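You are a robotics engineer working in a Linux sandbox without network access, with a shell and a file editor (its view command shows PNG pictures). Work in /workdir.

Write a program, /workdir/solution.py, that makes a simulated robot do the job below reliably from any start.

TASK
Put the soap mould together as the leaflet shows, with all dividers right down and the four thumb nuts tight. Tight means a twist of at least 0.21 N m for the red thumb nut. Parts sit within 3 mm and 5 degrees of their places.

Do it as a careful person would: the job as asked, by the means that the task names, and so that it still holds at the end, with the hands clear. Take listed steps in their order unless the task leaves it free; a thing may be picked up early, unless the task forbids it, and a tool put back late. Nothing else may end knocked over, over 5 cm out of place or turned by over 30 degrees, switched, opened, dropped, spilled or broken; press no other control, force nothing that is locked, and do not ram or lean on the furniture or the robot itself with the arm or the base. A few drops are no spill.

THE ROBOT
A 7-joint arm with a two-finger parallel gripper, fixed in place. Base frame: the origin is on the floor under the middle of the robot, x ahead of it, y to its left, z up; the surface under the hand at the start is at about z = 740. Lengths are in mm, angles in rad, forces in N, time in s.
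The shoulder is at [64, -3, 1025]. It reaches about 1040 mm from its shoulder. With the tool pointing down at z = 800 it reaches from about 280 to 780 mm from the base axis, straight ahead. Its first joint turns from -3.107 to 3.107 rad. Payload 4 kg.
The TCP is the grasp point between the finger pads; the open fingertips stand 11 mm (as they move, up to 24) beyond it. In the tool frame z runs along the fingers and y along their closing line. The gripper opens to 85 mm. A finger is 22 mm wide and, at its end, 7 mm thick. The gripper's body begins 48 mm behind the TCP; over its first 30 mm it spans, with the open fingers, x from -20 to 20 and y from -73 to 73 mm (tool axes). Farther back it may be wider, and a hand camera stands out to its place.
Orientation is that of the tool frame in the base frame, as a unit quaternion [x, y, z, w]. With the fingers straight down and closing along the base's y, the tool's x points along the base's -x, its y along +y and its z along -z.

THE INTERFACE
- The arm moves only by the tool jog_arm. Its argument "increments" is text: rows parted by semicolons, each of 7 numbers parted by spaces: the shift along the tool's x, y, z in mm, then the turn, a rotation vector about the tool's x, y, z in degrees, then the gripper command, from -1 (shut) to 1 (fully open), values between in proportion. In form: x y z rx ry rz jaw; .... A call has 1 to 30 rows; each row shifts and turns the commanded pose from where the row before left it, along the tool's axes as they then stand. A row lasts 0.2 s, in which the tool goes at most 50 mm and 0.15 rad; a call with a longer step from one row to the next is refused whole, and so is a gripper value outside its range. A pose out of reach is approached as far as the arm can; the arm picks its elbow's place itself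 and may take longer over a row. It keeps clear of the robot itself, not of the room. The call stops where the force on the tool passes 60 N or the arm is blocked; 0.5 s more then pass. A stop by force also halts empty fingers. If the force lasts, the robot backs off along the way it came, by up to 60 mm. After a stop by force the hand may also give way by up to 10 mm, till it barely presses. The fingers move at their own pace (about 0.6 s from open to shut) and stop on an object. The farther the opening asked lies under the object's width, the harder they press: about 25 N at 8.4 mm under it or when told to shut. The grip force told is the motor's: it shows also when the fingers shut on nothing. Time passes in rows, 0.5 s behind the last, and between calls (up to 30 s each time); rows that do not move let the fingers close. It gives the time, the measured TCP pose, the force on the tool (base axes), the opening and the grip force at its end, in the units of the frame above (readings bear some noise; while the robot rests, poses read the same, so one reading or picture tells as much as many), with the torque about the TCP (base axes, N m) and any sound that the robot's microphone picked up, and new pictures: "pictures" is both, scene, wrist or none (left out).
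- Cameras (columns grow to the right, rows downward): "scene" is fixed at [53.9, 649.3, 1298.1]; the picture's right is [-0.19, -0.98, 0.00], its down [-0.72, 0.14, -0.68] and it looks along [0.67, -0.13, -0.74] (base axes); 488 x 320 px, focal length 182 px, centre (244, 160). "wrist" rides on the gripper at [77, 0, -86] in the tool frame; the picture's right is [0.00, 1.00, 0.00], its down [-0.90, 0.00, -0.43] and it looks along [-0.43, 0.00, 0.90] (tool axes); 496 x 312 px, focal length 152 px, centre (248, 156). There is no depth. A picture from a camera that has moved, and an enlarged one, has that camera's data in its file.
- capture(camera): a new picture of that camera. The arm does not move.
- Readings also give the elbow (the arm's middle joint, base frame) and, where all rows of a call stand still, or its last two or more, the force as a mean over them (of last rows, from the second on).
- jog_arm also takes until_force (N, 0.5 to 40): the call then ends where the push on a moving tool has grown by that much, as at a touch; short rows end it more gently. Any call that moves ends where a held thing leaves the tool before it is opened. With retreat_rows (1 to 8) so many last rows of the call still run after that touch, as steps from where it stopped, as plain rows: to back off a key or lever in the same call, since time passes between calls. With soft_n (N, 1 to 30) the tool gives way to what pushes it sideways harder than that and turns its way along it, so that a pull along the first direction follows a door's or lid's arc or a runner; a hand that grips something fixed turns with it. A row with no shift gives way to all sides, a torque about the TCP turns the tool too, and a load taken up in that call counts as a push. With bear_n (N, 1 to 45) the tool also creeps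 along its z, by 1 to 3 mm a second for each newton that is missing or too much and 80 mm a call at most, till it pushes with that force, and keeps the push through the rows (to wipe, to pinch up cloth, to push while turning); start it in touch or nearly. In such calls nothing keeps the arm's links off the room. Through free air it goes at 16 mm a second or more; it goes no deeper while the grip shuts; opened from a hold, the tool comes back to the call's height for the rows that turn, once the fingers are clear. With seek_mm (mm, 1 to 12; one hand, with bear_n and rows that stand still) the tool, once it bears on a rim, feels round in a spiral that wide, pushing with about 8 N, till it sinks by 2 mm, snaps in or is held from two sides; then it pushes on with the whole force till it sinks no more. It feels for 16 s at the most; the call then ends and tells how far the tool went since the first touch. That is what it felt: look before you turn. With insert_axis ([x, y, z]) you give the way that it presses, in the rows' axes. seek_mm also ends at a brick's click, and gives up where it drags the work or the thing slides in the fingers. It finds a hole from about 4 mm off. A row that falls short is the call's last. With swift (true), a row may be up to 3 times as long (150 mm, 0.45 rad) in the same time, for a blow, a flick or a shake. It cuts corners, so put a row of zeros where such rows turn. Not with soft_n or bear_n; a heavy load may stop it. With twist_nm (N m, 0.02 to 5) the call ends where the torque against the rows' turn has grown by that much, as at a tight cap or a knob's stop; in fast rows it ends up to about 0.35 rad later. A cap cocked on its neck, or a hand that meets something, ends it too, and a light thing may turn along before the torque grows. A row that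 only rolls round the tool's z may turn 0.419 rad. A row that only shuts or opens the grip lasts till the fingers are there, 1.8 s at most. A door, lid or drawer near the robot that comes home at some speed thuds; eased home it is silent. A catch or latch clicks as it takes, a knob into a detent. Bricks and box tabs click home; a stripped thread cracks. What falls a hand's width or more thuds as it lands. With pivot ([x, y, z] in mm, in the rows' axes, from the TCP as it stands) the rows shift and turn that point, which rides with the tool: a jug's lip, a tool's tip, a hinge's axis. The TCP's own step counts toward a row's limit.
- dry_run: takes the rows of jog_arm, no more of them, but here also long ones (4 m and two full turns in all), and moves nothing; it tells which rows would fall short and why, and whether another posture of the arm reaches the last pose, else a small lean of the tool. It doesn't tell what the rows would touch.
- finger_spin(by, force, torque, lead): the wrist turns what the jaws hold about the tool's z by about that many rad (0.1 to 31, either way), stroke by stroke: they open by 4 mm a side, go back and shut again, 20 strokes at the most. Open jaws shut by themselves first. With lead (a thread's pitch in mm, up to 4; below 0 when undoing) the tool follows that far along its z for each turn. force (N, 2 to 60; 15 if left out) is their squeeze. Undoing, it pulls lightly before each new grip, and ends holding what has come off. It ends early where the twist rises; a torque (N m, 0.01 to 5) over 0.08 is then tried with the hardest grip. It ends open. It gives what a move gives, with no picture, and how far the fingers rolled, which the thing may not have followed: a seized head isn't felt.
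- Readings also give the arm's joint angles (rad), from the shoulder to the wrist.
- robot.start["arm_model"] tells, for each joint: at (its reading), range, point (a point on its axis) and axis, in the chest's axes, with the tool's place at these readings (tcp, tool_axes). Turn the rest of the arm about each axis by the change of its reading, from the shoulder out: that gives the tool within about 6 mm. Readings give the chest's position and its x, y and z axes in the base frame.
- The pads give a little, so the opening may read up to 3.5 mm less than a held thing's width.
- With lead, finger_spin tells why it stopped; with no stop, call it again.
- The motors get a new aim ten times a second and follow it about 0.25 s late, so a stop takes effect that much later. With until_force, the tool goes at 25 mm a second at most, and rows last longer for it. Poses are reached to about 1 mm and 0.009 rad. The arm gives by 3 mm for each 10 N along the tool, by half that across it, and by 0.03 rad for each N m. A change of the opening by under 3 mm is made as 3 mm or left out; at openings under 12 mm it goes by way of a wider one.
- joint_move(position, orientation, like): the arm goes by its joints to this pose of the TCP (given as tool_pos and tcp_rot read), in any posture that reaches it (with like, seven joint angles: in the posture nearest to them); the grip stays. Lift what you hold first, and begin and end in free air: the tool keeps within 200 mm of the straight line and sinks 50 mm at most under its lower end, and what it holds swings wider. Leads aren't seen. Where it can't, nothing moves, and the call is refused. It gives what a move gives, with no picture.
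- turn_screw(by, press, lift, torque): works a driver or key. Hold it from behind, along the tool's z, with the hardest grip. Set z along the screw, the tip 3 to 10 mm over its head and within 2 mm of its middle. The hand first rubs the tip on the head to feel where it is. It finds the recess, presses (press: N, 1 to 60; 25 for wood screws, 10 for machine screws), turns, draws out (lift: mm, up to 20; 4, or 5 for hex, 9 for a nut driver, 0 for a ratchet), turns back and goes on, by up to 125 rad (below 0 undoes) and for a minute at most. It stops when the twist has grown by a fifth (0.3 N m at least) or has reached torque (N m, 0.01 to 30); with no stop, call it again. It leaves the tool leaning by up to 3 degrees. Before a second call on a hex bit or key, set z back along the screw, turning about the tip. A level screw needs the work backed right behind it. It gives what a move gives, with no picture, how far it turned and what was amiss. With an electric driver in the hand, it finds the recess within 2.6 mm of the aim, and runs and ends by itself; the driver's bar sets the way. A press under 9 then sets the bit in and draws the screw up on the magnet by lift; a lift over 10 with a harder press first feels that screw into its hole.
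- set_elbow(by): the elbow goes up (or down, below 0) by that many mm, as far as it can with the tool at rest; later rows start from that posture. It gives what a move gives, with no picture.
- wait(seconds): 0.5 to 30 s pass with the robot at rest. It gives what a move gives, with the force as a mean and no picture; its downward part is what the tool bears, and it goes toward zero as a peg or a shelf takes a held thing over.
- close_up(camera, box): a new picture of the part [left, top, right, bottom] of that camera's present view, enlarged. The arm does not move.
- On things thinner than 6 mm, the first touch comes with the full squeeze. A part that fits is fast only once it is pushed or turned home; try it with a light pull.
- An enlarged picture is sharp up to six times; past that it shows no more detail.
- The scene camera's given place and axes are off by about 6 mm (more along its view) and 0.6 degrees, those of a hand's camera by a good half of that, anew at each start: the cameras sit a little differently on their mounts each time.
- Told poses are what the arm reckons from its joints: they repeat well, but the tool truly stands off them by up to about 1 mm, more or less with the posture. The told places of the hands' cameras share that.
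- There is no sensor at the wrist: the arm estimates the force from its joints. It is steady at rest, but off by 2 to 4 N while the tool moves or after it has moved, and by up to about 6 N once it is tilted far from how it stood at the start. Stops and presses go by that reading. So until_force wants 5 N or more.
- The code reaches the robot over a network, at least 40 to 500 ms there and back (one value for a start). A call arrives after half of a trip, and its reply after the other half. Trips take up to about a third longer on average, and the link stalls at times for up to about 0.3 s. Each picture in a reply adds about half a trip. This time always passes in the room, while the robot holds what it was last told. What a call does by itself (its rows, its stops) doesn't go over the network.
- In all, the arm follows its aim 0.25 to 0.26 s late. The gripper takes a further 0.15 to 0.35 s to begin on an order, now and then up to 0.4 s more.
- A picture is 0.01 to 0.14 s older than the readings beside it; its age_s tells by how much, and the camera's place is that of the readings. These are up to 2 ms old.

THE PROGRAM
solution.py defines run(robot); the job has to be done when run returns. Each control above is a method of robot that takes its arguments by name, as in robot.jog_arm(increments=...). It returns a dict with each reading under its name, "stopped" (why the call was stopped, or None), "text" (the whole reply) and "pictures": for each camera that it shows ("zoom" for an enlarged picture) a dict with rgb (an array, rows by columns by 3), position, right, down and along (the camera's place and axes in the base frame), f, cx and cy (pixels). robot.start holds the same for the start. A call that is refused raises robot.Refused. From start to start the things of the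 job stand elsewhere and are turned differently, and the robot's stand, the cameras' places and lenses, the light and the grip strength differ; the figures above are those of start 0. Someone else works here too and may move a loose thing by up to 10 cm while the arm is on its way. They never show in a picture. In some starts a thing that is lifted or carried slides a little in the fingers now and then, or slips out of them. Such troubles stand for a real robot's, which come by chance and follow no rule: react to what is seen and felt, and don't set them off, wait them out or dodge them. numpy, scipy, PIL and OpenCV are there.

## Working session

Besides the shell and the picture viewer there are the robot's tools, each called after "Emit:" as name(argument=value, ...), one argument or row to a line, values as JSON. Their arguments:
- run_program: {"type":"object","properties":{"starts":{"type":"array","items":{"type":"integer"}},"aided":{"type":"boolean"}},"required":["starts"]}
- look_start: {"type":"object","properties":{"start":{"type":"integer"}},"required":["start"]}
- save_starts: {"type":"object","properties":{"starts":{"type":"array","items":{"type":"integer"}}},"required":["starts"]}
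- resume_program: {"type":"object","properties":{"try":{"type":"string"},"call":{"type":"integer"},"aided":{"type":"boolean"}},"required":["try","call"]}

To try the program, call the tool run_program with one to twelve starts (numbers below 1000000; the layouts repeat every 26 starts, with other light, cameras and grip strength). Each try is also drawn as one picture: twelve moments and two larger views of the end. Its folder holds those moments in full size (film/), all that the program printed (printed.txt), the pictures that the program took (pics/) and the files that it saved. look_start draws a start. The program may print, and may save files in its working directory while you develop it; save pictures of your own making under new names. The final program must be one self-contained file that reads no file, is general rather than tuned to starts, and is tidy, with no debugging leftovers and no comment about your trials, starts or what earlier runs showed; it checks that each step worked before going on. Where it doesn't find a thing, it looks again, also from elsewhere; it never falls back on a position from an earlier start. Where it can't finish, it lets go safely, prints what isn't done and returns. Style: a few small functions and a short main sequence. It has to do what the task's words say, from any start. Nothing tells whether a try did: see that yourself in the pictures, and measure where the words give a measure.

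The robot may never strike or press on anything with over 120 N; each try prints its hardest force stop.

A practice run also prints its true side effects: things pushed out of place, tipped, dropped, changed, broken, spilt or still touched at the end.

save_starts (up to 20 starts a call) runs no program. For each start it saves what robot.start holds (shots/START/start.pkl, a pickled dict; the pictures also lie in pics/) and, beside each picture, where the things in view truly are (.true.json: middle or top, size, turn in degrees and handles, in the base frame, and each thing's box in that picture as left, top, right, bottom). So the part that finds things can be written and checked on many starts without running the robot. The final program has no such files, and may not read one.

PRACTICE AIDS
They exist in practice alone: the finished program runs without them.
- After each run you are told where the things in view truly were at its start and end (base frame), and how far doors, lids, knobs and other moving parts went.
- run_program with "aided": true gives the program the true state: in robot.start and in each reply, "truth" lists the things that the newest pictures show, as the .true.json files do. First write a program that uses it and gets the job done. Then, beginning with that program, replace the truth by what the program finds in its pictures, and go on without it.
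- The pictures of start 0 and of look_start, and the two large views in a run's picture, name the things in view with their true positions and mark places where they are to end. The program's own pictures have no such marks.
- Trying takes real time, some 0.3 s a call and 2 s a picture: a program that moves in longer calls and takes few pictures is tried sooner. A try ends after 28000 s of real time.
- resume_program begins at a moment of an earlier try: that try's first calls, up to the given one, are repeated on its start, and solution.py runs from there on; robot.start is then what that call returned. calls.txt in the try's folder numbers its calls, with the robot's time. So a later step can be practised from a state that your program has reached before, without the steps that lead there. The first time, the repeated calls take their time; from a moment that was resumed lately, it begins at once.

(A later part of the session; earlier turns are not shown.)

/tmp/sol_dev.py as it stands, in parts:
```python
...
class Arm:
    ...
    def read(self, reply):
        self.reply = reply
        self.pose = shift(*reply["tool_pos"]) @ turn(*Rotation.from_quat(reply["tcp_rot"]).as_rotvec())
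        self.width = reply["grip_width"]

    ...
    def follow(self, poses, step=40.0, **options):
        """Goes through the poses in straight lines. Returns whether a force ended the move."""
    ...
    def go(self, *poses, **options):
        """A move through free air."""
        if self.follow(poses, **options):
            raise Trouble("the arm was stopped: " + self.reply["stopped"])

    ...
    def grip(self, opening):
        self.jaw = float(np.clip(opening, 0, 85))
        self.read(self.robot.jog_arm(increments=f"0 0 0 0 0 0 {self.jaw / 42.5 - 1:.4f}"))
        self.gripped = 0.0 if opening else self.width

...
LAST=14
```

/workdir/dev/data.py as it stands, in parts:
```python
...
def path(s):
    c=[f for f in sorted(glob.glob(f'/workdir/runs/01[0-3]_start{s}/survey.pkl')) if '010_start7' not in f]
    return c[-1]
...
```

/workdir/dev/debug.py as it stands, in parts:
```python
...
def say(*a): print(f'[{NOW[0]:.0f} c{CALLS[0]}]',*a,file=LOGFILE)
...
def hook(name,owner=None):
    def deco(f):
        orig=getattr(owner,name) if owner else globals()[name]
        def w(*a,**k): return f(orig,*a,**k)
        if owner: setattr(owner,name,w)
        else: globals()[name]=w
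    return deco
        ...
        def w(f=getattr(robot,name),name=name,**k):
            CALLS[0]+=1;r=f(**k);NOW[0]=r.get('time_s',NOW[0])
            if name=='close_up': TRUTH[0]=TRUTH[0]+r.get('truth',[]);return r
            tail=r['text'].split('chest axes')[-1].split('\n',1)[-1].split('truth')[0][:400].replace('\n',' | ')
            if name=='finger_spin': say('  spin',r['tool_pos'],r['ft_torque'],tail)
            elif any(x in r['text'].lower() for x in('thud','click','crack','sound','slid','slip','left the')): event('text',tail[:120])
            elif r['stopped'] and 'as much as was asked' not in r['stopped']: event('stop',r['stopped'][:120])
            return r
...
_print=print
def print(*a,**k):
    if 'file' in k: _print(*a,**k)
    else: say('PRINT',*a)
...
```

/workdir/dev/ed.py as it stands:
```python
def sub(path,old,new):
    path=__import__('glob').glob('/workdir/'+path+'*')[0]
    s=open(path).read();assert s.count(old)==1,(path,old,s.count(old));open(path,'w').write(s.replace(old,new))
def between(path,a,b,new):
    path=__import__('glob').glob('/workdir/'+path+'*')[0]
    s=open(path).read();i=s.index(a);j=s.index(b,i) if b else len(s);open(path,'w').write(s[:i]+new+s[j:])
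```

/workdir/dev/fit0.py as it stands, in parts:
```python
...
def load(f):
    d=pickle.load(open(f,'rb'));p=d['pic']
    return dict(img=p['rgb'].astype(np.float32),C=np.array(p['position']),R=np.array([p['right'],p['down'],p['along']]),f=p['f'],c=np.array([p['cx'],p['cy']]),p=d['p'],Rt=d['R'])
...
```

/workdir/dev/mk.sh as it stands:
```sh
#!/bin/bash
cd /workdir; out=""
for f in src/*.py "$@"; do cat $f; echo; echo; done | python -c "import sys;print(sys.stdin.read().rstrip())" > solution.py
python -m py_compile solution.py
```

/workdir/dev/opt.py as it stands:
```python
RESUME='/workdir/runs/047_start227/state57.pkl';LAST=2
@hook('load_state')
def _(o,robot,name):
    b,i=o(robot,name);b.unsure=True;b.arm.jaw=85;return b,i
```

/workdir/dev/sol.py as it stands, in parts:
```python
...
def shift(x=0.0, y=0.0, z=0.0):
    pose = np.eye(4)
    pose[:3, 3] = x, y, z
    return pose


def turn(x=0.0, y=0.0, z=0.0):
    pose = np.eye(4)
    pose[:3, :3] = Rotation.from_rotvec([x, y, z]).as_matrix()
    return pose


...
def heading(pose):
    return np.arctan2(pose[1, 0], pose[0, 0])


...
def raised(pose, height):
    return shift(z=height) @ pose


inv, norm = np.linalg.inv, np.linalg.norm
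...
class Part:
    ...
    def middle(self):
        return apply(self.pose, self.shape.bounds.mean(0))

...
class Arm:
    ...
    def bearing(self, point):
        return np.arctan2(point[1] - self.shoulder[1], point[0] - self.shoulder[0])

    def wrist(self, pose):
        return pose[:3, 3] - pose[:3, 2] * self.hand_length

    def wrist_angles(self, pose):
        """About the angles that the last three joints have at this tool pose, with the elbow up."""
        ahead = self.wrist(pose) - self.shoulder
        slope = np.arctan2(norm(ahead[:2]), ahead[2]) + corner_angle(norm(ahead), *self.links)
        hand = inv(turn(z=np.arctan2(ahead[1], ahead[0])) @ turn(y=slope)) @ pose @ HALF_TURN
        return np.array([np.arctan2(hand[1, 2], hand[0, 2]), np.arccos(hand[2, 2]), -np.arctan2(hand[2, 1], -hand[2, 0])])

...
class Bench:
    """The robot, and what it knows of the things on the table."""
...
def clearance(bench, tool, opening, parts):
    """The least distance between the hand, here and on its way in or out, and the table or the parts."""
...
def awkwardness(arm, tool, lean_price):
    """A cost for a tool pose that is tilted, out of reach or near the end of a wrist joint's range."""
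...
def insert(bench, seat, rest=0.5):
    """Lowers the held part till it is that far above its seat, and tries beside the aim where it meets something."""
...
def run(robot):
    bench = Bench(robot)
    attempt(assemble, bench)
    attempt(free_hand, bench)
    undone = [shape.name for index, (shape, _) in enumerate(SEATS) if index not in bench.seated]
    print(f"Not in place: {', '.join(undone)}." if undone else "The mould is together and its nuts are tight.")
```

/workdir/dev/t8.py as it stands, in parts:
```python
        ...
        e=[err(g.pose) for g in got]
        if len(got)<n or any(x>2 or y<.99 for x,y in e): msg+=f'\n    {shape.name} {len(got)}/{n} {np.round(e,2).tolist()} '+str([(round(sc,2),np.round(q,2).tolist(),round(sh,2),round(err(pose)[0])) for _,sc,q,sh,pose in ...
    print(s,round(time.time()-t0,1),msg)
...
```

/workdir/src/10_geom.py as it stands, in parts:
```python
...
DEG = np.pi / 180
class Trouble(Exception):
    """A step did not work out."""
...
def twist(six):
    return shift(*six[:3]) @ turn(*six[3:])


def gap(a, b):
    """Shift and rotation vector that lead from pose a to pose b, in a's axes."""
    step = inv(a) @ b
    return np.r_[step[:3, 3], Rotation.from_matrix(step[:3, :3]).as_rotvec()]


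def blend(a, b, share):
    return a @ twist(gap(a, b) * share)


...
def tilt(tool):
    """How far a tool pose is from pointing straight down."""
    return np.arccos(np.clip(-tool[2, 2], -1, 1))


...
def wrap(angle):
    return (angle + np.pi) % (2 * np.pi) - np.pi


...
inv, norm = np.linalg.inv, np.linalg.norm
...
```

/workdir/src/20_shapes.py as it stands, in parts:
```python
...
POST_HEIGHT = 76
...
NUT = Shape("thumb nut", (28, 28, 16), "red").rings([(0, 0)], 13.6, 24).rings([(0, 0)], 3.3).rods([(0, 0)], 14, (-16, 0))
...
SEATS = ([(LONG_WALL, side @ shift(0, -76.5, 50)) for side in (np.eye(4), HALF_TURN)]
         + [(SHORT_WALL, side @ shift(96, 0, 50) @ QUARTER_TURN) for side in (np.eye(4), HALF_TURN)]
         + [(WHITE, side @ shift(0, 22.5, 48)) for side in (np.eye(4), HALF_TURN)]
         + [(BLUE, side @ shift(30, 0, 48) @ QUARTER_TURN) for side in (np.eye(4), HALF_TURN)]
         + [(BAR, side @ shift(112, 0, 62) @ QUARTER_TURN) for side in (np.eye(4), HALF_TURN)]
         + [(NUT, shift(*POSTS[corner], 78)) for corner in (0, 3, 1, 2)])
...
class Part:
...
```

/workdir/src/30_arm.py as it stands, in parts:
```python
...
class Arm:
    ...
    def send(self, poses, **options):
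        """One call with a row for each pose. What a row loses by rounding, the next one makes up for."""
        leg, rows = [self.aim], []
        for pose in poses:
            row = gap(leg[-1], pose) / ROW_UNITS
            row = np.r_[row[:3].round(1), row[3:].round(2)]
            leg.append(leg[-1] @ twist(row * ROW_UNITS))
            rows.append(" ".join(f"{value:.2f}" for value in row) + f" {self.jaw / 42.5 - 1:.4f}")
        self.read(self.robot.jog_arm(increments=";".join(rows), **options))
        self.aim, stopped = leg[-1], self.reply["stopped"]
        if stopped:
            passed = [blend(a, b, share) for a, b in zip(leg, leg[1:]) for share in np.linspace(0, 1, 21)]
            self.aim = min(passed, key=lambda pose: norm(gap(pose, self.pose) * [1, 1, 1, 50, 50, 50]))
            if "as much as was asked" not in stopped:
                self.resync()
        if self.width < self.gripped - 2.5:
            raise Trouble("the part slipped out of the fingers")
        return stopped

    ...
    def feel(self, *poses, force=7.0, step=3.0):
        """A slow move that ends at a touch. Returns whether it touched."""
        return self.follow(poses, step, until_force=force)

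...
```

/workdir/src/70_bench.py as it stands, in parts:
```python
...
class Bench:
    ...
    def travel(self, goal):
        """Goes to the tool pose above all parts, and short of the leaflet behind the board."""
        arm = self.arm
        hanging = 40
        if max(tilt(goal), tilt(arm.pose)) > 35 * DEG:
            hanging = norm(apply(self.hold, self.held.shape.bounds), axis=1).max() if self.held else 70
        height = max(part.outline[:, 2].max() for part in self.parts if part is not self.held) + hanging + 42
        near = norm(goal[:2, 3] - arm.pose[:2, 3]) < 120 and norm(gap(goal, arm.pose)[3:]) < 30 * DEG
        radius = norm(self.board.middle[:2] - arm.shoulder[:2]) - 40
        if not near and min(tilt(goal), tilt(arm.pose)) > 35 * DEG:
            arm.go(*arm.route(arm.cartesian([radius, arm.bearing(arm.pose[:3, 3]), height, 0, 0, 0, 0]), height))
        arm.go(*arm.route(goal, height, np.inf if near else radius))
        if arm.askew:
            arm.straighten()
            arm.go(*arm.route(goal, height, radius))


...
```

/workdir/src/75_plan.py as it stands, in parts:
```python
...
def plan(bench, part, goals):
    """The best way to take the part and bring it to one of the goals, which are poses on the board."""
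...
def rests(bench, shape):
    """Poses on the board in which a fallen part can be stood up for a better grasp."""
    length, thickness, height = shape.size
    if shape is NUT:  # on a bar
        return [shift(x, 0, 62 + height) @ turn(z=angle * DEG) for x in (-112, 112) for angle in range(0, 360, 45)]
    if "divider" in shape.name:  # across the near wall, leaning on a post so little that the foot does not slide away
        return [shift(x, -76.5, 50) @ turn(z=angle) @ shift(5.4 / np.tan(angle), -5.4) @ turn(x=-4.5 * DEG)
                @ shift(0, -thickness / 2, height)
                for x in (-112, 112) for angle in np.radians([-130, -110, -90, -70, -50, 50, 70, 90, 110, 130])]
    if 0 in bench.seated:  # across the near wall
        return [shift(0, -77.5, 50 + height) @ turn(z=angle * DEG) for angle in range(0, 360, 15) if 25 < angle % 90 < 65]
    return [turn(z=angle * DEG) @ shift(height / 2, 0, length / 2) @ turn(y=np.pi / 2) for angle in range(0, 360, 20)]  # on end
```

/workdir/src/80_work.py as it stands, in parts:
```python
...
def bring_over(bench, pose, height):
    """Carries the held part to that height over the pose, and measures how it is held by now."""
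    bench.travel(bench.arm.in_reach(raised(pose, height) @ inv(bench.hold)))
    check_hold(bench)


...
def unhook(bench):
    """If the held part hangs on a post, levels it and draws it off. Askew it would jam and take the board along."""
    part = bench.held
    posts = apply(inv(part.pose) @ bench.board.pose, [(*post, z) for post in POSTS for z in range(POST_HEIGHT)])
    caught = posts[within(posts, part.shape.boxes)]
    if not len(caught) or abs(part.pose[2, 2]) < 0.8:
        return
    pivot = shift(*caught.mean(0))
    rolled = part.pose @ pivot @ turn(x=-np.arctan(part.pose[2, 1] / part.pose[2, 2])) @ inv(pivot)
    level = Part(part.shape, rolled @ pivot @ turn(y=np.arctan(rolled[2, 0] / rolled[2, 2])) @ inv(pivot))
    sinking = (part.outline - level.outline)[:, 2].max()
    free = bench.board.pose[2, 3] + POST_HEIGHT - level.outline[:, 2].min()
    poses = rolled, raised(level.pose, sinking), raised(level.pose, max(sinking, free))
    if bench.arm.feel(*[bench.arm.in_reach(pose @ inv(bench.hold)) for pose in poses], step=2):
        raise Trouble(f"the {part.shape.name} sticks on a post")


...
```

```bash
cd /workdir && for f in $(grep -l "plan long wall 1 cost.*tilt 90" runs/*/log.txt); do echo $f $(grep -A1 "plan long wall 1 cost.*tilt 90" $f | grep "grip 28" | sed 's/.*J//; s/pred.*//' | head -2) $(grep -c "EVENT short" $f); done
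cat > /tmp/onend.py <<'E'
import sys,pickle,json,glob,numpy as np,importlib,subprocess
subprocess.run('cd /workdir; cat src/*.py > dev/sol.py',shell=True)
sys.path.insert(0,'/workdir/dev')
import sol as S
np.set_printoptions(suppress=True,linewidth=200,precision=1)
class R: pass
def bench(s):
    st=pickle.load(open(f'/workdir/shots/{s}/start.pkl','rb'))
    r=R();r.start=st;B=S.Bench(r)
    T=[t for f in glob.glob(f'/workdir/shots/{s}/pics/*.true.json') for t in (lambda j:j if isinstance(j,list) else j.get('things',j))(json.load(open(f)))]
    b=[t for t in T if 'board' in t['name']][0]
    B.board.pose=S.shift(*b['centre'][:2],760)@S.turn(z=np.radians(b['yaw']))
    if np.sin(B.arm.bearing(B.board.middle)-S.heading(B.board.pose))<0: B.board.pose=B.board.pose@S.HALF_TURN
    return B
if __name__=='__main__':
  for s in (14,0,19,21):
    B=bench(s);a=B.arm;print(s,'radius',round(np.linalg.norm(B.board.middle[:2]-a.shoulder[:2])))
    for ang in range(10,100,10):
        t=S.shift(*B.board.pose[:2,3],890)@S.turn(z=a.bearing(B.board.middle)+ang*S.DEG)@S.turn(y=-np.pi/2)@S.DOWN
        print('  ',ang,[(round(S.awkwardness(a,x,5),1),(a.wrist_angles(x)/S.DEG).round().tolist(),round(np.linalg.norm((a.wrist(x)-a.shoulder)[:2]))) for x in (t,t@S.shift(z=-110),S.raised(t@S.shift(z=-110),240))],round(S.clearance(B,t,60,B.mould)))
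E
python /tmp/onend.py | sed 's/np.float64//g'
```

```text
runs/053_start227/log.txt [0.997, 1.218, 0.079, 2.393, 2.149, 1.777, -0.428] [0.998, 1.21, 0.086, 2.403, 2.159, 1.77, -0.435] 17
14 radius 478
   10 [((240.7), [143.0, 131.0, -153.0], 181), ((283.8), [94.0, 121.0, -98.0], 98), ((305.1), [121.0, 86.0, 174.0], 98)] 49
   20 [((207.6), [124.0, 113.0, -150.0], 215), ((238.6), [96.0, 98.0, -127.0], 166), ((257.0), [100.0, 88.0, 167.0], 166)] 40
   30 [((206.8), [112.0, 100.0, -157.0], 261), ((205.9), [89.0, 89.0, -150.0], 239), ((207.2), [89.0, 90.0, 160.0], 239)] 25
   40 [((8.1), [100.0, 92.0, -167.0], 312), ((8.0), [80.0, 88.0, -167.0], 312), ((6.4), [81.0, 94.0, 153.0], 312)] 10
   50 [((209.4), [90.0, 90.0, -177.0], 366), ((209.6), [73.0, 90.0, 180.0], 383), ((5.6), [76.0, 99.0, 147.0], 383)] 9
   60 [((208.8), [80.0, 91.0, 173.0], 420), ((8.3), [67.0, 95.0, 169.0], 452), ((5.5), [72.0, 105.0, 141.0], 452)] 9
   70 [((7.8), [73.0, 95.0, 165.0], 472), ((7.3), [62.0, 101.0, 159.0], 517), ((5.6), [69.0, 112.0, 135.0], 517)] 9
   80 [((6.9), [66.0, 100.0, 158.0], 522), ((7.2), [59.0, 109.0, 151.0], 579), ((205.7), [69.0, 119.0, 129.0], 579)] 9
   90 [((7.0), [61.0, 107.0, 152.0], 569), ((207.3), [58.0, 118.0, 143.0], 636), ((206.2), [70.0, 127.0, 121.0], 636)] 9
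0 radius 510
   10 [((213.5), [150.0, 124.0, -162.0], 212), ((273.2), [107.0, 130.0, -115.0], 121), ((292.6), [133.0, 83.0, 173.0], 121)] 46
   20 [((208.9), [130.0, 110.0, -158.0], 244), ((226.3), [103.0, 104.0, -135.0], 185), ((243.2), [108.0, 85.0, 165.0], 185)] 34
   30 [((7.6), [116.0, 98.0, -163.0], 287), ((206.5), [95.0, 92.0, -154.0], 256), ((207.0), [95.0, 88.0, 158.0], 256)] 17
   40 [((208.7), [104.0, 92.0, -172.0], 338), ((8.5), [85.0, 89.0, -170.0], 329), ((6.1), [86.0, 92.0, 151.0], 329)] 9
   50 [((209.4), [93.0, 90.0, 178.0], 391), ((209.2), [77.0, 91.0, 176.0], 401), ((5.3), [79.0, 98.0, 145.0], 401)] 9
   60 [((8.3), [83.0, 91.0, 169.0], 445), ((7.8), [70.0, 95.0, 165.0], 472), ((5.0), [75.0, 104.0, 139.0], 472)] 9
   70 [((7.2), [75.0, 95.0, 160.0], 498), ((6.9), [66.0, 102.0, 155.0], 538), ((5.0), [72.0, 111.0, 132.0], 538)] 9
   80 [((6.5), [69.0, 101.0, 153.0], 549), ((6.7), [63.0, 110.0, 146.0], 602), ((205.1), [72.0, 118.0, 125.0], 602)] 9
   90 [((6.6), [64.0, 108.0, 147.0], 597), ((206.7), [63.0, 120.0, 136.0], 661), ((206.2), [75.0, 127.0, 115.0], 661)] 9
19 radius 547
   10 [((213.9), [155.0, 116.0, -168.0], 248), ((256.8), [123.0, 132.0, -135.0], 152), ((275.1), [141.0, 80.0, 172.0], 152)] 40
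   20 [((209.9), [136.0, 105.0, -165.0], 277), ((208.1), [112.0, 106.0, -144.0], 210), ((223.9), [116.0, 82.0, 164.0], 210)] 48
   30 [((8.4), [120.0, 96.0, -170.0], 319), ((207.2), [100.0, 94.0, -160.0], 279), ((206.7), [100.0, 85.0, 156.0], 279)] 36
   40 [((209.4), [107.0, 91.0, -178.0], 368), ((209.0), [90.0, 90.0, -175.0], 352), ((5.8), [90.0, 90.0, 149.0], 352)] 20
   50 [((208.8), [96.0, 89.0, 173.0], 421), ((208.7), [81.0, 91.0, 172.0], 424), ((5.0), [83.0, 96.0, 142.0], 424)] 9
   60 [((7.6), [86.0, 91.0, 164.0], 475), ((7.3), [74.0, 96.0, 161.0], 496), ((4.4), [78.0, 102.0, 135.0], 496)] 9
   70 [((6.6), [78.0, 96.0, 155.0], 528), ((6.3), [69.0, 102.0, 151.0], 564), ((4.4), [75.0, 110.0, 128.0], 564)] 9
   80 [((5.9), [72.0, 102.0, 148.0], 580), ((6.1), [67.0, 111.0, 140.0], 629), ((205.0), [75.0, 118.0, 119.0], 629)] 9
   90 [((5.9), [68.0, 110.0, 140.0], 628), ((205.8), [68.0, 121.0, 127.0], 689), ((206.1), [80.0, 126.0, 106.0], 689)] 9
21 radius 635
   10 [((213.8), [161.0, 98.0, -177.0], 334), ((212.7), [148.0, 118.0, -164.0], 233), ((211.6), [150.0, 73.0, 170.0], 233)] 45
   20 [((211.6), [143.0, 93.0, -178.0], 360), ((208.3), [127.0, 103.0, -164.0], 280), ((207.5), [127.0, 75.0, 161.0], 280)] 33
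   30 [((209.6), [127.0, 88.0, 177.0], 398), ((208.9), [112.0, 93.0, -174.0], 343), ((6.2), [110.0, 79.0, 152.0], 343)] 17
   40 [((8.4), [113.0, 86.0, 170.0], 445), ((209.0), [99.0, 89.0, 174.0], 414), ((5.1), [97.0, 84.0, 143.0], 414)] 9
   50 [((7.2), [101.0, 86.0, 160.0], 496), ((7.4), [89.0, 90.0, 162.0], 486), ((4.1), [89.0, 91.0, 135.0], 486)] 9
   60 [((6.0), [91.0, 90.0, 151.0], 550), ((5.9), [81.0, 95.0, 150.0], 559), ((3.0), [84.0, 98.0, 126.0], 559)] 9
   70 [((4.9), [83.0, 96.0, 141.0], 604), ((4.7), [76.0, 103.0, 137.0], 630), ((3.7), [82.0, 107.0, 117.0], 630)] 9
   80 [((4.0), [78.0, 103.0, 131.0], 656), ((4.4), [77.0, 113.0, 121.0], 698), ((204.8), [85.0, 116.0, 102.0], 698)] 9
   90 [((4.5), [78.0, 113.0, 117.0], 706), ((247.8), [83.0, 123.0, 102.0], 761), ((243.4), [95.0, 123.0, 81.0], 761)] 9
```

```bash
cd /workdir && grep -l "plan long wall 18" runs/*/log.txt; grep -h "EVENT short" runs/0[34]*/log.txt | cut -c1-150 | head -12
cat > /tmp/onend2.py <<'E'
exec(open('/tmp/onend.py').read().split("if __name__")[0])
for s in (14,0,19,21):
    B=bench(s);a=B.arm;br=a.bearing(B.board.middle);print(s,'radius',round(np.linalg.norm(B.board.middle[:2]-a.shoulder[:2])),'yaw',round((br-S.heading(B.board.pose))/S.DEG))
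    flat=S.Part(S.LONG_WALL,S.shift(60,0,749)@S.turn(z=br+.7)@S.shift(520)@S.turn(z=1.4)@S.turn(x=np.pi/2))
    for k,g in enumerate(S.rests(B,S.LONG_WALL)[:9]):
        B.loose=[flat];w=S.plan(B,flat,[g])
        p=S.Part(S.LONG_WALL,B.board.pose@g);B.loose=[p];v=S.plan(B,p,[S.SEATS[0][1]])
        def d(t): return round(S.wrap(np.arctan2(t[1,2],t[0,2])-br)/S.DEG),round(S.tilt(t)/S.DEG),round(t[2,3]),(a.wrist_angles(t)/S.DEG).round().tolist(),[round(np.linalg.norm((a.wrist(t@S.shift(z=-z))-a.shoulder)[:2])) for z in(0,110)]
        print('  ',k*20,round(w.cost,1),d(B.board.pose@g@S.inv(w.pose)@w.tool) if w.cost<200 else '','|',round(v.cost,1),d(v.tool) if v.cost<200 else '')
E
python /tmp/onend2.py
```

```text
runs/023_start34/log.txt
runs/053_start227/log.txt
[650 c442] EVENT short [ 0.8 -0.7 -3.   0.   0.1 -0.1] [-0.22, 0.644, -0.101, 1.639, 0.075, 0.827, 0.113] 27, 0.113]
[273 c199] EVENT short [-1.9  0.  -2.4 -0.   0.1  0.1] [1.115, 0.934, -0.11, 1.285, 0.606, 1.22, 0.866] lbow: [214.1, 301.1, 1275.0]
[275 c203] EVENT short [ 2.6  0.   2.  -0.1  0.6 -0.5] [1.141, 0.949, -0.094, 1.262, 0.616, 1.257, 0.848] .257, 0.848]
[280 c209] EVENT short [ 1.2  0.   3.6  0.2 -0.   0. ] [1.157, 0.956, -0.086, 1.258, 0.632, 1.265, 0.843] .265, 0.843]
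[289 c217] EVENT short [-0.3 -0.1 -3.6  0.1 -0.1  0.1] [1.173, 0.977, -0.077, 1.244, 0.641, 1.283, 0.833] .833]
[291 c221] EVENT short [-0.1  0.1  4.1 -0.2  0.  -0.1] [1.194, 0.995, -0.063, 1.216, 0.649, 1.321, 0.824] .824]
[307 c239] EVENT short [ 3.8  0.6  2.6 -0.2 -0.7  0. ] [1.243, 1.04, -0.031, 1.175, 0.682, 1.386, 0.799] bow: [182.1, 342.1, 1237.9]
[328 c248] EVENT short [ 3.9  1.7  4.2  0.1 -0.2 -0.1] [1.004, 1.265, 0.026, 0.545, -0.805, 1.244, -1.573] .573]
[775 c444] EVENT short [ 0.7  1.2 -3.5 -0.6 -0.   0. ] [-0.86, 0.785, -0.197, 1.621, 0.188, 0.77, 0.986] .77, 0.986]
[907 c528] EVENT short [ 3.4  0.7  0.4  0.1 -0.7  0. ] [0.284, 0.702, 0.733, 1.813, -0.443, 0.78, -0.984] 0.984]
[551 c381] EVENT short [ 0.6 -0.1 -3.2 -0.   0.  -0. ] [0.265, 0.852, 0.099, 1.436, -0.101, 0.859, -0.611] .859, -0.611]
14 radius 478 yaw 79
   0 200  | 2.9 (-79, 90, 890, [-65.0, 101.0, 23.0], [526, 584])
   20 200  | 5.6 (-59, 66, 900, [-74.0, 70.0, 22.0], [414, 438])
   40 22.2 (-129, 50, 858, [-26.0, 107.0, 31.0], [667, 738]) | 5.6 (-39, 66, 900, [-101.0, 65.0, 6.0], [310, 303])
   60 5.8 (-109, 66, 898, [-43.0, 108.0, 38.0], [641, 716]) | 200 
   80 3.8 (-89, 78, 894, [-56.0, 99.0, 31.0], [570, 635]) | 200 
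   100 2.8 (-69, 90, 890, [-72.0, 95.0, 15.0], [472, 518]) | 200 
   120 4.3 (-49, 66, 898, [-86.0, 66.0, 15.0], [361, 371]) | 2.8 (41, 90, 890, [96.0, 91.0, 13.0], [315, 323])
   140 6.9 (-29, 50, 918, [-106.0, 40.0, -153.0], [285, 246]) | 5.6 (61, 66, 900, [72.0, 71.0, -23.0], [423, 450])
   160 200  | 4.3 (-99, 66, 900, [-46.0, 99.0, 37.0], [603, 670])
0 radius 510 yaw 84
   0 200  | 3.5 (-84, 90, 890, [-66.0, 105.0, 31.0], [577, 636])
   20 200  | 4.9 (-64, 66, 900, [-70.0, 73.0, 29.0], [464, 491])
   40 200  | 4.9 (-44, 66, 900, [-95.0, 64.0, 15.0], [360, 355])
   60 8.5 (-114, 50, 918, [-34.0, 105.0, -137.0], [655, 716]) | 7.5 (-24, 50, 906, [-119.0, 37.0, 23.0], [299, 245])
   80 4.4 (-94, 66, 898, [-50.0, 97.0, 40.0], [608, 669]) | 200 
   100 2.8 (-74, 90, 890, [-71.0, 98.0, 23.0], [523, 570]) | 200 
   120 4.3 (-54, 66, 898, [-81.0, 68.0, 22.0], [412, 424]) | 2.8 (36, 90, 890, [105.0, 93.0, 13.0], [312, 302])
   140 3.2 (-34, 90, 890, [-109.0, 95.0, -15.0], [302, 284]) | 4.9 (56, 66, 900, [78.0, 69.0, -24.0], [424, 439])
   160 200  | 4.9 (76, 66, 900, [60.0, 82.0, -35.0], [526, 568])
19 radius 547 yaw 72
   0 200  | 2.8 (-72, 90, 890, [-75.0, 98.0, 27.0], [545, 587])
   20 200  | 5.5 (-52, 66, 900, [-84.0, 66.0, 26.0], [433, 437])
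   40 200  | 5.5 (-32, 66, 900, [-115.0, 62.0, 9.0], [334, 298])
   60 5.8 (-102, 66, 898, [-50.0, 108.0, 48.0], [676, 742]) | 10.1 (-12, 50, 906, [-146.0, 31.0, 15.0], [306, 230])
   80 3.6 (-82, 90, 890, [-70.0, 105.0, 35.0], [596, 649]) | 11.6 (8, 50, 906, [158.0, 31.0, -10.0], [300, 220])
   100 2.8 (-62, 90, 890, [-82.0, 93.0, 18.0], [488, 515]) | 2.8 (28, 90, 890, [120.0, 98.0, 14.0], [299, 259])
   120 4.3 (-42, 66, 898, [-98.0, 62.0, 18.0], [382, 367]) | 2.8 (48, 90, 890, [95.0, 90.0, -5.0], [407, 412])
   140 4.8 (-22, 66, 898, [-134.0, 64.0, 2.0], [293, 232]) | 5.5 (68, 66, 900, [68.0, 76.0, -36.0], [515, 543])
   160 16.2 (-2, 50, 948, [-171.0, 21.0, 6.0], [295, 211]) | 4.3 (-92, 66, 900, [-53.0, 98.0, 45.0], [634, 690])
21 radius 635 yaw 84
   0 200  | 3.8 (-84, 78, 895, [-68.0, 102.0, 55.0], [681, 728])
   20 184.2 (-154, 50, 843, [-21.0, 138.0, 28.0], [869, 949]) | 4.3 (-64, 66, 900, [-71.0, 74.0, 46.0], [571, 584])
   40 133.3 (-134, 50, 873, [-35.0, 133.0, 48.0], [831, 902]) | 4.3 (-44, 66, 900, [-95.0, 60.0, 32.0], [468, 445])
   60 64.3 (-114, 50, 873, [-43.0, 123.0, 63.0], [773, 831]) | 3.9 (-24, 90, 890, [-134.0, 93.0, -3.0], [360, 294])
   80 5.8 (-94, 66, 898, [-58.0, 109.0, -115.0], [720, 773]) | 16.7 (-4, 50, 951, [-158.0, 14.0, 17.0], [377, 294])
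   100 2.8 (-74, 90, 890, [-80.0, 99.0, 43.0], [628, 663]) | 5.7 (16, 90, 890, [148.0, 98.0, 5.0], [331, 245])
   120 4.3 (-54, 66, 898, [-82.0, 66.0, 39.0], [519, 514]) | 2.8 (36, 90, 890, [116.0, 87.0, -6.0], [416, 380])
   140 3.2 (-34, 90, 890, [-120.0, 87.0, 4.0], [409, 367]) | 4.3 (56, 66, 900, [79.0, 68.0, -41.0], [529, 528])
   160 6.2 (-14, 50, 918, [-129.0, 23.0, -147.0], [395, 319]) | 4.2 (76, 90, 890, [79.0, 101.0, 135.0], [640, 679])
```

```bash
cd /workdir && cat > /tmp/e.py <<'E'
import sys;sys.path.insert(0,'/workdir/dev')
from ed import *
sub('src/75','''    return [turn(z=angle * DEG) @ shift(height / 2, 0, length / 2) @ turn(y=np.pi / 2) for angle in range(0, 360, 20)]  # on end
''','''    outward = bench.arm.bearing(bench.board.middle) - heading(bench.board.pose)  # on end, with a corner toward the robot
    return [turn(z=outward + (corner + angle) * DEG) @ shift(height / 2, 0, length / 2) @ turn(y=np.pi / 2)
            for corner in range(45, 360, 90) for angle in (0, -6, 6)]
''')
sub('src/70','''        arm = self.arm
        hanging = 40
''','''        arm, hanging = self.arm, 40
        if separation(arm.aim, goal) < 40:
            return arm.go(goal)
''')
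sub('src/10','''def blend(''','''def separation(a, b):
    """How far two poses are apart, with a radian counting as 100 mm."""
    return norm(gap(a, b) * [1, 1, 1, 100, 100, 100])


def blend(''')
sub('src/30','''key=lambda pose: norm(gap(pose, self.pose) * [1, 1, 1, 50, 50, 50]))''','''key=lambda pose: separation(pose, self.pose))''')
sub('src/30','''        return self.follow(poses, step, until_force=force)''','''        if separation(self.pose, poses[0]) > 100:
            raise Trouble("the arm has not got to where it was sent")
        return self.follow(poses, step, until_force=force)''')
sub('src/80','''(part.outline - level.outline)[:, 2].max()''','''(part.outline - level.outline)[:, 2].max() + 3''')
E
python /tmp/e.py
cat > dev/drop2.py <<'E'
# stress harness: lets go of parts near the end of the way to the seat
DROP=dict(now=None,plan=None,done=set());KINDS=[(0,),(1,),(8,),(9,)];SHARE=1;LAST=10;SPREAD=2;SEED=0
@hook('fit_next')
def _(o,bench,index):
    if DROP['plan'] is None:
        rng=np.random.default_rng(int(np.sum(bench.camera.picture['rgb']))+SEED)
        DROP['plan']={int(rng.choice(k)):rng.uniform(-1,1,6)*[s,s,0,0,0,s/300] for k in KINDS if rng.random()<SHARE for s in [rng.choice(np.ravel(SPREAD))]};say('DROPS',DROP['plan'])
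    DROP['index']=index;return o(bench,index)
@hook('insert')
def _(o,bench,seat,*a):
    i=DROP['index'];arm=bench.arm
    if i in DROP['plan'] and i not in DROP['done']:
        DROP['done'].add(i)
        bring_over(bench,bench.board.pose@seat@twist(DROP['plan'][i]),POST_HEIGHT+35-seat[2,3]+bench.held.shape.size[2])
        arm.grip(arm.gripped+6);arm.grip(0);arm.gripped=50
        raise Trouble('DROPPED %s'%DROP['plan'][i].round(1))
    return o(bench,seat,*a)
def tighten(bench): bench.arm.grip(36)
@hook('review')
def _(o,bench,index,part):
    if part.shape is NUT: bench.loose.remove(part);bench.seated[index]=part
    else: o(bench,index,part)
def finish(b):
    open('events.txt','w').write('\n'.join(EVENTS));_print('seated',sorted(b.seated),'sim',NOW[0],'real',round(time.time()-T0))
E
echo 'KINDS=[(0,),(1,),(8,),(9,)];SPREAD=(2,2,25)' > dev/opt.py; dev/mk.sh dev/debug.py dev/drop2.py dev/opt.py; python /tmp/onend2.py | awk 'NR%10<5'
```

```text
14 radius 478 yaw 79
   0 4.3 (-45, 66, 898, [-92.0, 65.0, 11.0], [340, 343]) | 2.8 (45, 90, 890, [92.0, 90.0, 8.0], [338, 353])
   20 4.3 (-51, 66, 898, [-84.0, 67.0, 16.0], [371, 384]) | 2.8 (39, 90, 890, [98.0, 92.0, 15.0], [304, 308])
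   40 4.3 (-39, 66, 898, [-101.0, 65.0, 5.0], [309, 302]) | 5.6 (51, 66, 900, [84.0, 67.0, -16.0], [371, 385])
   160 200  | 4.3 (51, 66, 900, [84.0, 67.0, -16.0], [371, 385])
0 radius 510 yaw 84
   0 4.3 (-45, 66, 898, [-93.0, 64.0, 15.0], [366, 363]) | 2.8 (45, 90, 890, [95.0, 90.0, 3.0], [362, 369])
   20 4.3 (-51, 66, 898, [-85.0, 66.0, 20.0], [397, 404]) | 2.8 (39, 90, 890, [102.0, 92.0, 10.0], [328, 324])
   40 4.3 (-39, 66, 898, [-103.0, 64.0, 10.0], [336, 321]) | 4.9 (51, 66, 900, [85.0, 66.0, -21.0], [397, 404])
   160 200  | 4.3 (51, 66, 900, [85.0, 66.0, -21.0], [397, 404])
19 radius 547 yaw 72
   0 4.3 (-45, 66, 898, [-94.0, 63.0, 20.0], [397, 387]) | 2.8 (45, 90, 890, [98.0, 90.0, -2.0], [391, 390])
   20 4.3 (-51, 66, 898, [-86.0, 66.0, 25.0], [427, 429]) | 2.8 (39, 90, 890, [106.0, 91.0, 4.0], [357, 344])
   40 4.3 (-39, 66, 898, [-104.0, 62.0, 15.0], [367, 345]) | 2.8 (51, 90, 890, [92.0, 90.0, -8.0], [425, 435])
   160 200  | 2.8 (51, 90, 890, [92.0, 90.0, -8.0], [425, 435])
21 radius 635 yaw 84
   0 4.3 (-45, 66, 898, [-94.0, 60.0, 32.0], [473, 452]) | 2.8 (45, 90, 890, [105.0, 86.0, -14.0], [465, 449])
   20 4.3 (-51, 66, 898, [-85.0, 64.0, 37.0], [504, 493]) | 2.8 (39, 90, 890, [112.0, 87.0, -8.0], [432, 403])
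   40 4.3 (-39, 66, 898, [-103.0, 57.0, 27.0], [444, 410]) | 4.3 (51, 66, 900, [85.0, 64.0, -37.0], [503, 493])
   160 154.1 (141, 50, 873, [31.0, 135.0, -42.0], [846, 921]) | 4.3 (51, 66, 900, [85.0, 64.0, -37.0], [503, 493])
```

Emit:
run_program(
  starts=[229,213,14,0],
  aided=true,
)

```text
start 229: the program ran to its end; ended at 1201 s after 915 calls; force stops 0; side effects: none; picture: runs/054_start229/film.png
truly, at the start (base frame, mm): soap mould board middle [524.0, 433.0, 788.0], turned -41.0 degrees; long mould wall middle [240.0, 398.0, 765.0], turned -37.0 degrees; short mould wall middle [290.0, 598.0, 765.0], turned -49.0 degrees; long mould wall middle [291.0, 700.0, 765.0], turned -57.0 degrees; short mould wall middle [279.0, 537.0, 765.0], turned -53.0 degrees; white divider middle [748.0, 282.0, 772.0], turned -29.0 degrees; blue divider middle [711.0, 215.0, 772.0], turned -29.0 degrees; clamp bar middle [244.0, 484.0, 746.0], turned -45.0 degrees; white divider middle [767.0, 315.0, 772.0], turned -29.0 degrees; blue divider middle [729.0, 249.0, 772.0], turned -29.0 degrees; clamp bar middle [694.0, 101.0, 746.0], turned -47.0 degrees; red thumb nut middle [350.0, 385.0, 748.0], turned -95.0 degrees; red thumb nut middle [372.0, 296.0, 748.0], turned -1.0 degrees; red thumb nut middle [498.0, 236.0, 748.0], turned -32.0 degrees; red thumb nut middle [435.0, 212.0, 748.0], turned -11.0 degrees
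truly, at the end (base frame, mm): soap mould board middle [506.0, 420.0, 788.0], turned -41.0 degrees; long mould wall middle [455.0, 362.0, 785.0], turned 139.0 degrees; short mould wall middle [579.0, 358.0, 785.0], turned -131.0 degrees; long mould wall middle [556.0, 478.0, 785.0], turned -41.0 degrees; short mould wall middle [433.0, 482.0, 785.0], turned 49.0 degrees; white divider middle [521.0, 437.0, 784.0], turned 140.0 degrees; blue divider middle [483.0, 440.0, 784.0], turned 48.0 degrees; clamp bar middle [421.0, 493.0, 816.0], turned -131.0 degrees; white divider middle [491.0, 403.0, 784.0], turned 140.0 degrees; blue divider middle [529.0, 401.0, 784.0], turned 49.0 degrees; clamp bar middle [590.0, 348.0, 816.0], turned 49.0 degrees; red thumb nut middle [350.0, 385.0, 748.0], turned -95.0 degrees; red thumb nut middle [372.0, 296.0, 748.0], turned -1.0 degrees; red thumb nut middle [498.0, 236.0, 748.0], turned -32.0 degrees; red thumb nut middle [435.0, 212.0, 748.0], turned -11.0 degrees
seated [0, 1, 2, 3, 4, 5, 6, 7, 8, 9] sim 1201.1 real 1007

start 213: the program ran to its end; ended at 1457 s after 999 calls; force stops 0; side effects: none; picture: runs/054_start213/film.png
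truly, at the start (base frame, mm): soap mould board middle [576.0, 335.0, 788.0], turned -39.0 degrees; long mould wall middle [359.0, 637.0, 765.0], turned -35.0 degrees; short mould wall middle [308.0, 510.0, 765.0], turned -53.0 degrees; long mould wall middle [323.0, 577.0, 765.0], turned -49.0 degrees; short mould wall middle [283.0, 467.0, 765.0], turned -45.0 degrees; white divider middle [794.0, 161.0, 772.0], turned -27.0 degrees; blue divider middle [760.0, 93.0, 772.0], turned -27.0 degrees; clamp bar middle [215.0, 461.0, 746.0], turned -50.0 degrees; white divider middle [811.0, 195.0, 772.0], turned -27.0 degrees; blue divider middle [777.0, 127.0, 772.0], turned -27.0 degrees; clamp bar middle [680.0, -14.0, 746.0], turned -175.0 degrees; red thumb nut middle [347.0, 325.0, 748.0], turned -129.0 degrees; red thumb nut middle [483.0, 203.0, 748.0], turned 133.0 degrees; red thumb nut middle [406.0, 253.0, 748.0], turned 66.0 degrees; red thumb nut middle [451.0, 151.0, 748.0], turned 171.0 degrees
truly, at the end (base frame, mm): soap mould board middle [560.0, 325.0, 788.0], turned -39.0 degrees; long mould wall middle [510.0, 266.0, 785.0], turned -39.0 degrees; short mould wall middle [634.0, 266.0, 785.0], turned -130.0 degrees; long mould wall middle [608.0, 385.0, 785.0], turned -39.0 degrees; short mould wall middle [485.0, 387.0, 785.0], turned 51.0 degrees; white divider middle [574.0, 344.0, 784.0], turned 141.0 degrees; blue divider middle [536.0, 346.0, 784.0], turned 51.0 degrees; clamp bar middle [647.0, 255.0, 816.0], turned -130.0 degrees; white divider middle [545.0, 309.0, 784.0], turned -39.0 degrees; blue divider middle [583.0, 308.0, 784.0], turned 51.0 degrees; clamp bar middle [473.0, 396.0, 816.0], turned -129.0 degrees; red thumb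 nut middle [347.0, 325.0, 748.0], turned -129.0 degrees; red thumb nut middle [483.0, 203.0, 748.0], turned 133.0 degrees; red thumb nut middle [406.0, 253.0, 748.0], turned 66.0 degrees; red thumb nut middle [451.0, 151.0, 748.0], turned 171.0 degrees
seated [0, 1, 2, 3, 4, 5, 6, 7, 8, 9] sim 1457.0 real 1143

start 14: the program ran to its end; ended at 2010 s after 1081 calls; force stops 0; side effects: none; picture: runs/054_start14/film.png
truly, at the start (base frame, mm): soap mould board middle [524.0, -115.0, 788.0], turned -93.0 degrees; long mould wall middle [680.0, 297.0, 765.0], turned 109.0 degrees; short mould wall middle [507.0, 194.0, 765.0], turned -106.0 degrees; long mould wall middle [581.0, 202.0, 765.0], turned -80.0 degrees; short mould wall middle [433.0, 130.0, 765.0], turned -70.0 degrees; white divider middle [589.0, -410.0, 772.0], turned -108.0 degrees; blue divider middle [516.0, -386.0, 772.0], turned -108.0 degrees; clamp bar middle [347.0, 200.0, 746.0], turned 104.0 degrees; white divider middle [625.0, -421.0, 772.0], turned -108.0 degrees; blue divider middle [552.0, -398.0, 772.0], turned -108.0 degrees; clamp bar middle [336.0, -344.0, 746.0], turned -113.0 degrees; red thumb nut middle [346.0, -15.0, 748.0], turned -113.0 degrees; red thumb nut middle [313.0, -77.0, 748.0], turned 81.0 degrees; red thumb nut middle [378.0, -110.0, 748.0], turned -15.0 degrees; red thumb nut middle [307.0, -141.0, 748.0], turned 7.0 degrees
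truly, at the end (base frame, mm): soap mould board middle [524.0, -115.0, 788.0], turned -93.0 degrees; long mould wall middle [397.0, -126.0, 749.0], turned 87.0 degrees; short mould wall middle [507.0, 194.0, 765.0], turned -106.0 degrees; long mould wall middle [448.0, -111.0, 785.0], turned 87.0 degrees; short mould wall middle [433.0, 130.0, 765.0], turned -70.0 degrees; white divider middle [589.0, -410.0, 772.0], turned -108.0 degrees; blue divider middle [516.0, -386.0, 772.0], turned -108.0 degrees; clamp bar middle [347.0, 200.0, 746.0], turned 104.0 degrees; white divider middle [625.0, -421.0, 772.0], turned -108.0 degrees; blue divider middle [552.0, -398.0, 772.0], turned -108.0 degrees; clamp bar middle [336.0, -344.0, 746.0], turned -113.0 degrees; red thumb nut middle [346.0, -15.0, 748.0], turned -113.0 degrees; red thumb nut middle [313.0, -77.0, 748.0], turned 81.0 degrees; red thumb nut middle [285.0, -103.0, 748.0], turned -24.0 degrees; red thumb nut middle [306.0, -143.0, 748.0], turned 6.0 degrees
seated [0] sim 2010.0 real 1458

start 0: the program ran to its end; ended at 1200 s after 871 calls; force stops 0; side effects: none; picture: runs/054_start0/film.png
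truly, at the start (base frame, mm): soap mould board middle [452.0, 327.0, 788.0], turned -44.0 degrees; long mould wall middle [433.0, 632.0, 765.0], turned -67.0 degrees; short mould wall middle [212.0, 521.0, 765.0], turned -51.0 degrees; long mould wall middle [242.0, 597.0, 765.0], turned -48.0 degrees; short mould wall middle [229.0, 438.0, 765.0], turned -53.0 degrees; white divider middle [683.0, 202.0, 772.0], turned -48.0 degrees; blue divider middle [627.0, 151.0, 772.0], turned -48.0 degrees; clamp bar middle [142.0, 403.0, 746.0], turned -53.0 degrees; white divider middle [711.0, 228.0, 772.0], turned -48.0 degrees; blue divider middle [655.0, 176.0, 772.0], turned -48.0 degrees; clamp bar middle [500.0, 81.0, 746.0], turned 31.0 degrees; red thumb nut middle [258.0, 269.0, 748.0], turned 86.0 degrees; red thumb nut middle [343.0, 180.0, 748.0], turned 124.0 degrees; red thumb nut middle [407.0, 171.0, 748.0], turned -39.0 degrees; red thumb nut middle [373.0, 122.0, 748.0], turned 94.0 degrees
truly, at the end (base frame, mm): soap mould board middle [452.0, 327.0, 788.0], turned -44.0 degrees; long mould wall middle [505.0, 382.0, 785.0], turned -44.0 degrees; short mould wall middle [521.0, 259.0, 785.0], turned -134.0 degrees; long mould wall middle [399.0, 271.0, 785.0], turned 136.0 degrees; short mould wall middle [382.0, 392.0, 785.0], turned 46.0 degrees; white divider middle [467.0, 342.0, 784.0], turned 136.0 degrees; blue divider middle [430.0, 346.0, 784.0], turned -134.0 degrees; clamp bar middle [371.0, 403.0, 816.0], turned -133.0 degrees; white divider middle [435.0, 309.0, 784.0], turned 136.0 degrees; blue divider middle [473.0, 305.0, 784.0], turned -134.0 degrees; clamp bar middle [533.0, 250.0, 816.0], turned 47.0 degrees; red thumb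 nut middle [258.0, 269.0, 748.0], turned 86.0 degrees; red thumb nut middle [343.0, 180.0, 748.0], turned 124.0 degrees; red thumb nut middle [407.0, 171.0, 748.0], turned -39.0 degrees; red thumb nut middle [373.0, 122.0, 748.0], turned 94.0 degrees
seated [0, 1, 2, 3, 4, 5, 6, 7, 8, 9] sim 1199.7 real 977
```

```bash
cd /workdir && for s in 229 213 14 0; do echo == $s; grep -v "hold \|text " runs/054_start$s/events.txt | sed 's/array//g; s/  */ /g' | cut -c1-150 | head -30; done
```

```text
== 229
[112] trouble 0 DROPPED [ 1.8 -1.2 -0. -0. 0. 0. ]
[182] lost 56 long wall found [(([474., 376., 785.]), ([0., 0., 1.]), ([ 1.1, -0.4, 0.4]))]
[243] short [ 1.2 -3.1 1.8 0.5 0.2 -0.2] [0.457, 0.846, -0.494, 1.496, 0.466, 0.911, 1.333] lbow: [343.9, 132.9, 1305.9]
joints allow a turn about the tool's z of: [5.411, -2.094]
chest position: [0.1, 0.1, 1024.7]
chest axes: [[1.0, 0.0, -0.0001], [0.0, 1.0, -0.0001], [0.0001, 0.0001, 1.0]]
[246] short [-0.9 2.3 -2. -0.5 -0.4 -0. ] [0.438, 0.789, -0.529, 1.457, 0.426, 1.014, 1.365] 14, 1.365]
elbow: [330.8, 120.0, 1324.1]
joints allow a turn about the tool's z of: [5.411, -2.094]
chest position: [-0.0, -0.0, 1024.7]
chest axes: [[1.0, 0.0, 0.0], [0.0, 1.0, 0.0], [0.0, 0.0, 1.0]]
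[285] trouble 1 DROPPED [ 2. -0.5 0. -0. -0. 0. ]
[364] lost 109 long wall found [(([556., 477., 785.]), ([-0., -0., 1.]), ([ 0.1, -0.1, 0.5]))]
[853] trouble 8 the fingers missed the clamp bar
[928] trouble 8 DROPPED [14.2 20.5 0. 0. -0. -0.1]
[993] lost 294 clamp bar found [(([577., 379., 817.]), ([ 0., -0., 1.]), ([-0. , -0.1, 0.8]))]
[1072] trouble 9 DROPPED [ 1.9 -2. 0. 0. 0. 0. ]
[1140] lost 337 clamp bar found [(([421., 492., 817.]), ([-0. , 0.01, 1. ]), ([ 0.4, -0.5, 0.6]))]
== 213
[134] trouble 0 DROPPED [-1.8 1.8 0. -0. 0. 0. ]
[216] lost 56 long wall found [(([554., 310., 769.]), ([ 0. , -1. , -0.01]), ([0.2, 1.1, 0. ]))]
[344] short [ 0.4 -3.5 2.9 0.6 -0.1 -0.3] [0.037, 0.99, -0.559, 1.304, 0.106, 1.121, 1.991] ]
elbow: [409.9, 6.0, 1259.1]
joints allow a turn about the tool's z of: [5.76, -1.571]
chest position: [0.1, 0.2, 1024.8]
chest axes: [[1.0, 0.0, -0.0001], [0.0, 1.0, -0.0001], [0.0001, 0.0001, 1.0]]
[348] short [-0.5 3.1 -2.4 -0.7 0.2 0.4] [0.019, 0.951, -0.569, 1.237, 0.101, 1.237, 2.002] 1.237, 2.002]
elbow: [400.0, -0.1, 1272.0]
joints allow a turn about the tool's z of: [5.76, -1.571]
chest position: [0.0, 0.1, 1024.8]
chest axes: [[1.0, 0.0, 0.0], [0.0, 1.0, 0.0], [0.0, 0.0, 1.0]]
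[389] trouble 1 DROPPED [-0.1 0.3 0. -0. -0. 0. ]
[474] lost 113 long wall found [(([608., 385., 785.]), ([ 0., -0., 1.]), ([-0.3, 0.3, 0. ]))]
[991] trouble 8 the clamp bar is not where it was
[1067] trouble 8 the part slipped out of the fingers
[1149] trouble 8 DROPPED [ 0.4 1.2 -0. 0. 0. 0. ]
[1222] lost 309 clamp bar found [(([644., 255., 830.]), ([ 0.16, -0.02, 0.99]), ([ 0.2, 0.9, -0.1]))]
[1278] placed 8 clamp bar True [ 0.8 -0.8 1.7 -1.2 0.2 -0.1]
[1313] trouble 9 DROPPED [ 3.8 14.9 -0. -0. 0. 0. ]
[1388] lost 352 clamp bar found [(([484., 384., 827.]), ([0. , 0.78, 0.63]), ([ 0.3, 0.3, -0.6]))]
== 14
[128] trouble 0 the part slipped out of the fingers
[247] trouble 0 DROPPED [ 1.5 -23.5 -0. -0. -0. -0. ]
[352] lost 77 long wall found [(([ 399., -112., 749.]), ([-0., 1., 0.]), ([ 0.4, 0.2, -0.2]))]
[352] drag long wall [ 399. -112. 749.] [-0. 1. 0.]
[375] trouble 0 the long wall had to be drawn out first
[480] lost 114 long wall found [(([398., -89., 749.]), ([0. , 1. , 0.01]), ([ 0.2, -0.6, -0.2]))]
[569] drag long wall [398. -89. 749.] [0. 1. 0.01]
[593] trouble 1 the long wall had to be drawn out first
[698] lost 163 long wall found [(([ 397., -101., 749.]), ([-0., 1., -0.]), ([ 0. , -0.5, -0.1]))]
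[698] drag long wall [ 397. -101. 749.] [-0. 1. -0.]
[723] trouble 1 the long wall had to be drawn out first
[827] lost 199 long wall found [(([ 394., -120., 749.]), ([ 0. , 1. , -0.02]), ([ 0.1, 0.1, -0.2]))]
[827] drag long wall [ 394. -120. 749.] [ 0. 1. -0.02]
[851] trouble 1 the long wall had to be drawn out first
[954] lost 235 long wall found [(([ 389., -106., 749.]), ([-0. , 1. , 0.01]), ([-0.1, -0.6, -0.1]))]
[954] drag long wall [ 389. -106. 749.] [-0. 1. 0.01]
[978] trouble 1 the long wall had to be drawn out first
[1084] lost 271 long wall found [(([390., -94., 749.]), ([-0. , 1. , -0.01]), ([ 0.1, -0.6, -0.2]))]
[1084] drag long wall [390. -94. 749.] [-0. 1. -0.01]
[1107] trouble 1 the long wall had to be drawn out first
[1206] lost 307 long wall found [(([ 392., -118., 749.]), ([0. , 1. , 0.01]), ([ 0. , -0.5, -0.4]))]
[1206] drag long wall [ 392. -118. 749.] [0. 1. 0.01]
[1230] trouble 1 the long wall had to be drawn out first
[1335] lost 343 long wall found [(([ 394., -105., 749.]), ([0. , 1. , 0.01]), ([ 0.7, -0.7, -0. ]))]
[1335] drag long wall [ 394. -105. 749.] [0. 1. 0.01]
[1359] trouble 1 the long wall had to be drawn out first
[1463] lost 379 long wall found [(([ 397., -126., 749.]), ([-0. , 1. , -0.02]), ([ 0. , -0.6, -0.1]))]
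[1463] drag long wall [ 397. -126. 749.] [-0. 1. -0.02]
[1487] trouble 1 the long wall had to be drawn out first
[1588] lost 415 long wall found [(([ 394., -108., 749.]), ([-0. , 1. , -0.01]), ([ 0.4, -0.2, -0.3]))]
== 0
[118] trouble 0 DROPPED [ 0.3 -1.2 -0. 0. 0. 0. ]
[195] lost 56 long wall found [(([399., 270., 785.]), ([0., 0., 1.]), ([ 0.2, -0.7, -0.2]))]
[298] trouble 1 DROPPED [-2. -9.1 -0. -0. -0. -0.1]
[383] lost 109 long wall found [(([502., 397., 823.]), ([-0.3 , -0. , 0.95]), ([-0.3, -0.3, -0.3]))]
[911] trouble 8 DROPPED [0.1 1.6 0. 0. 0. 0. ]
[983] lost 284 clamp bar found [(([533., 248., 816.]), ([-0. , 0.01, 1. ]), ([ 0.1, -1. , -0.1]))]
[1068] trouble 9 DROPPED [-1.2 0.8 0. -0. -0. 0. ]
[1138] lost 327 clamp bar found [(([371., 403., 816.]), ([ 0. , -0.02, 1. ]), ([-0.2, -0.7, -0. ]))]
```

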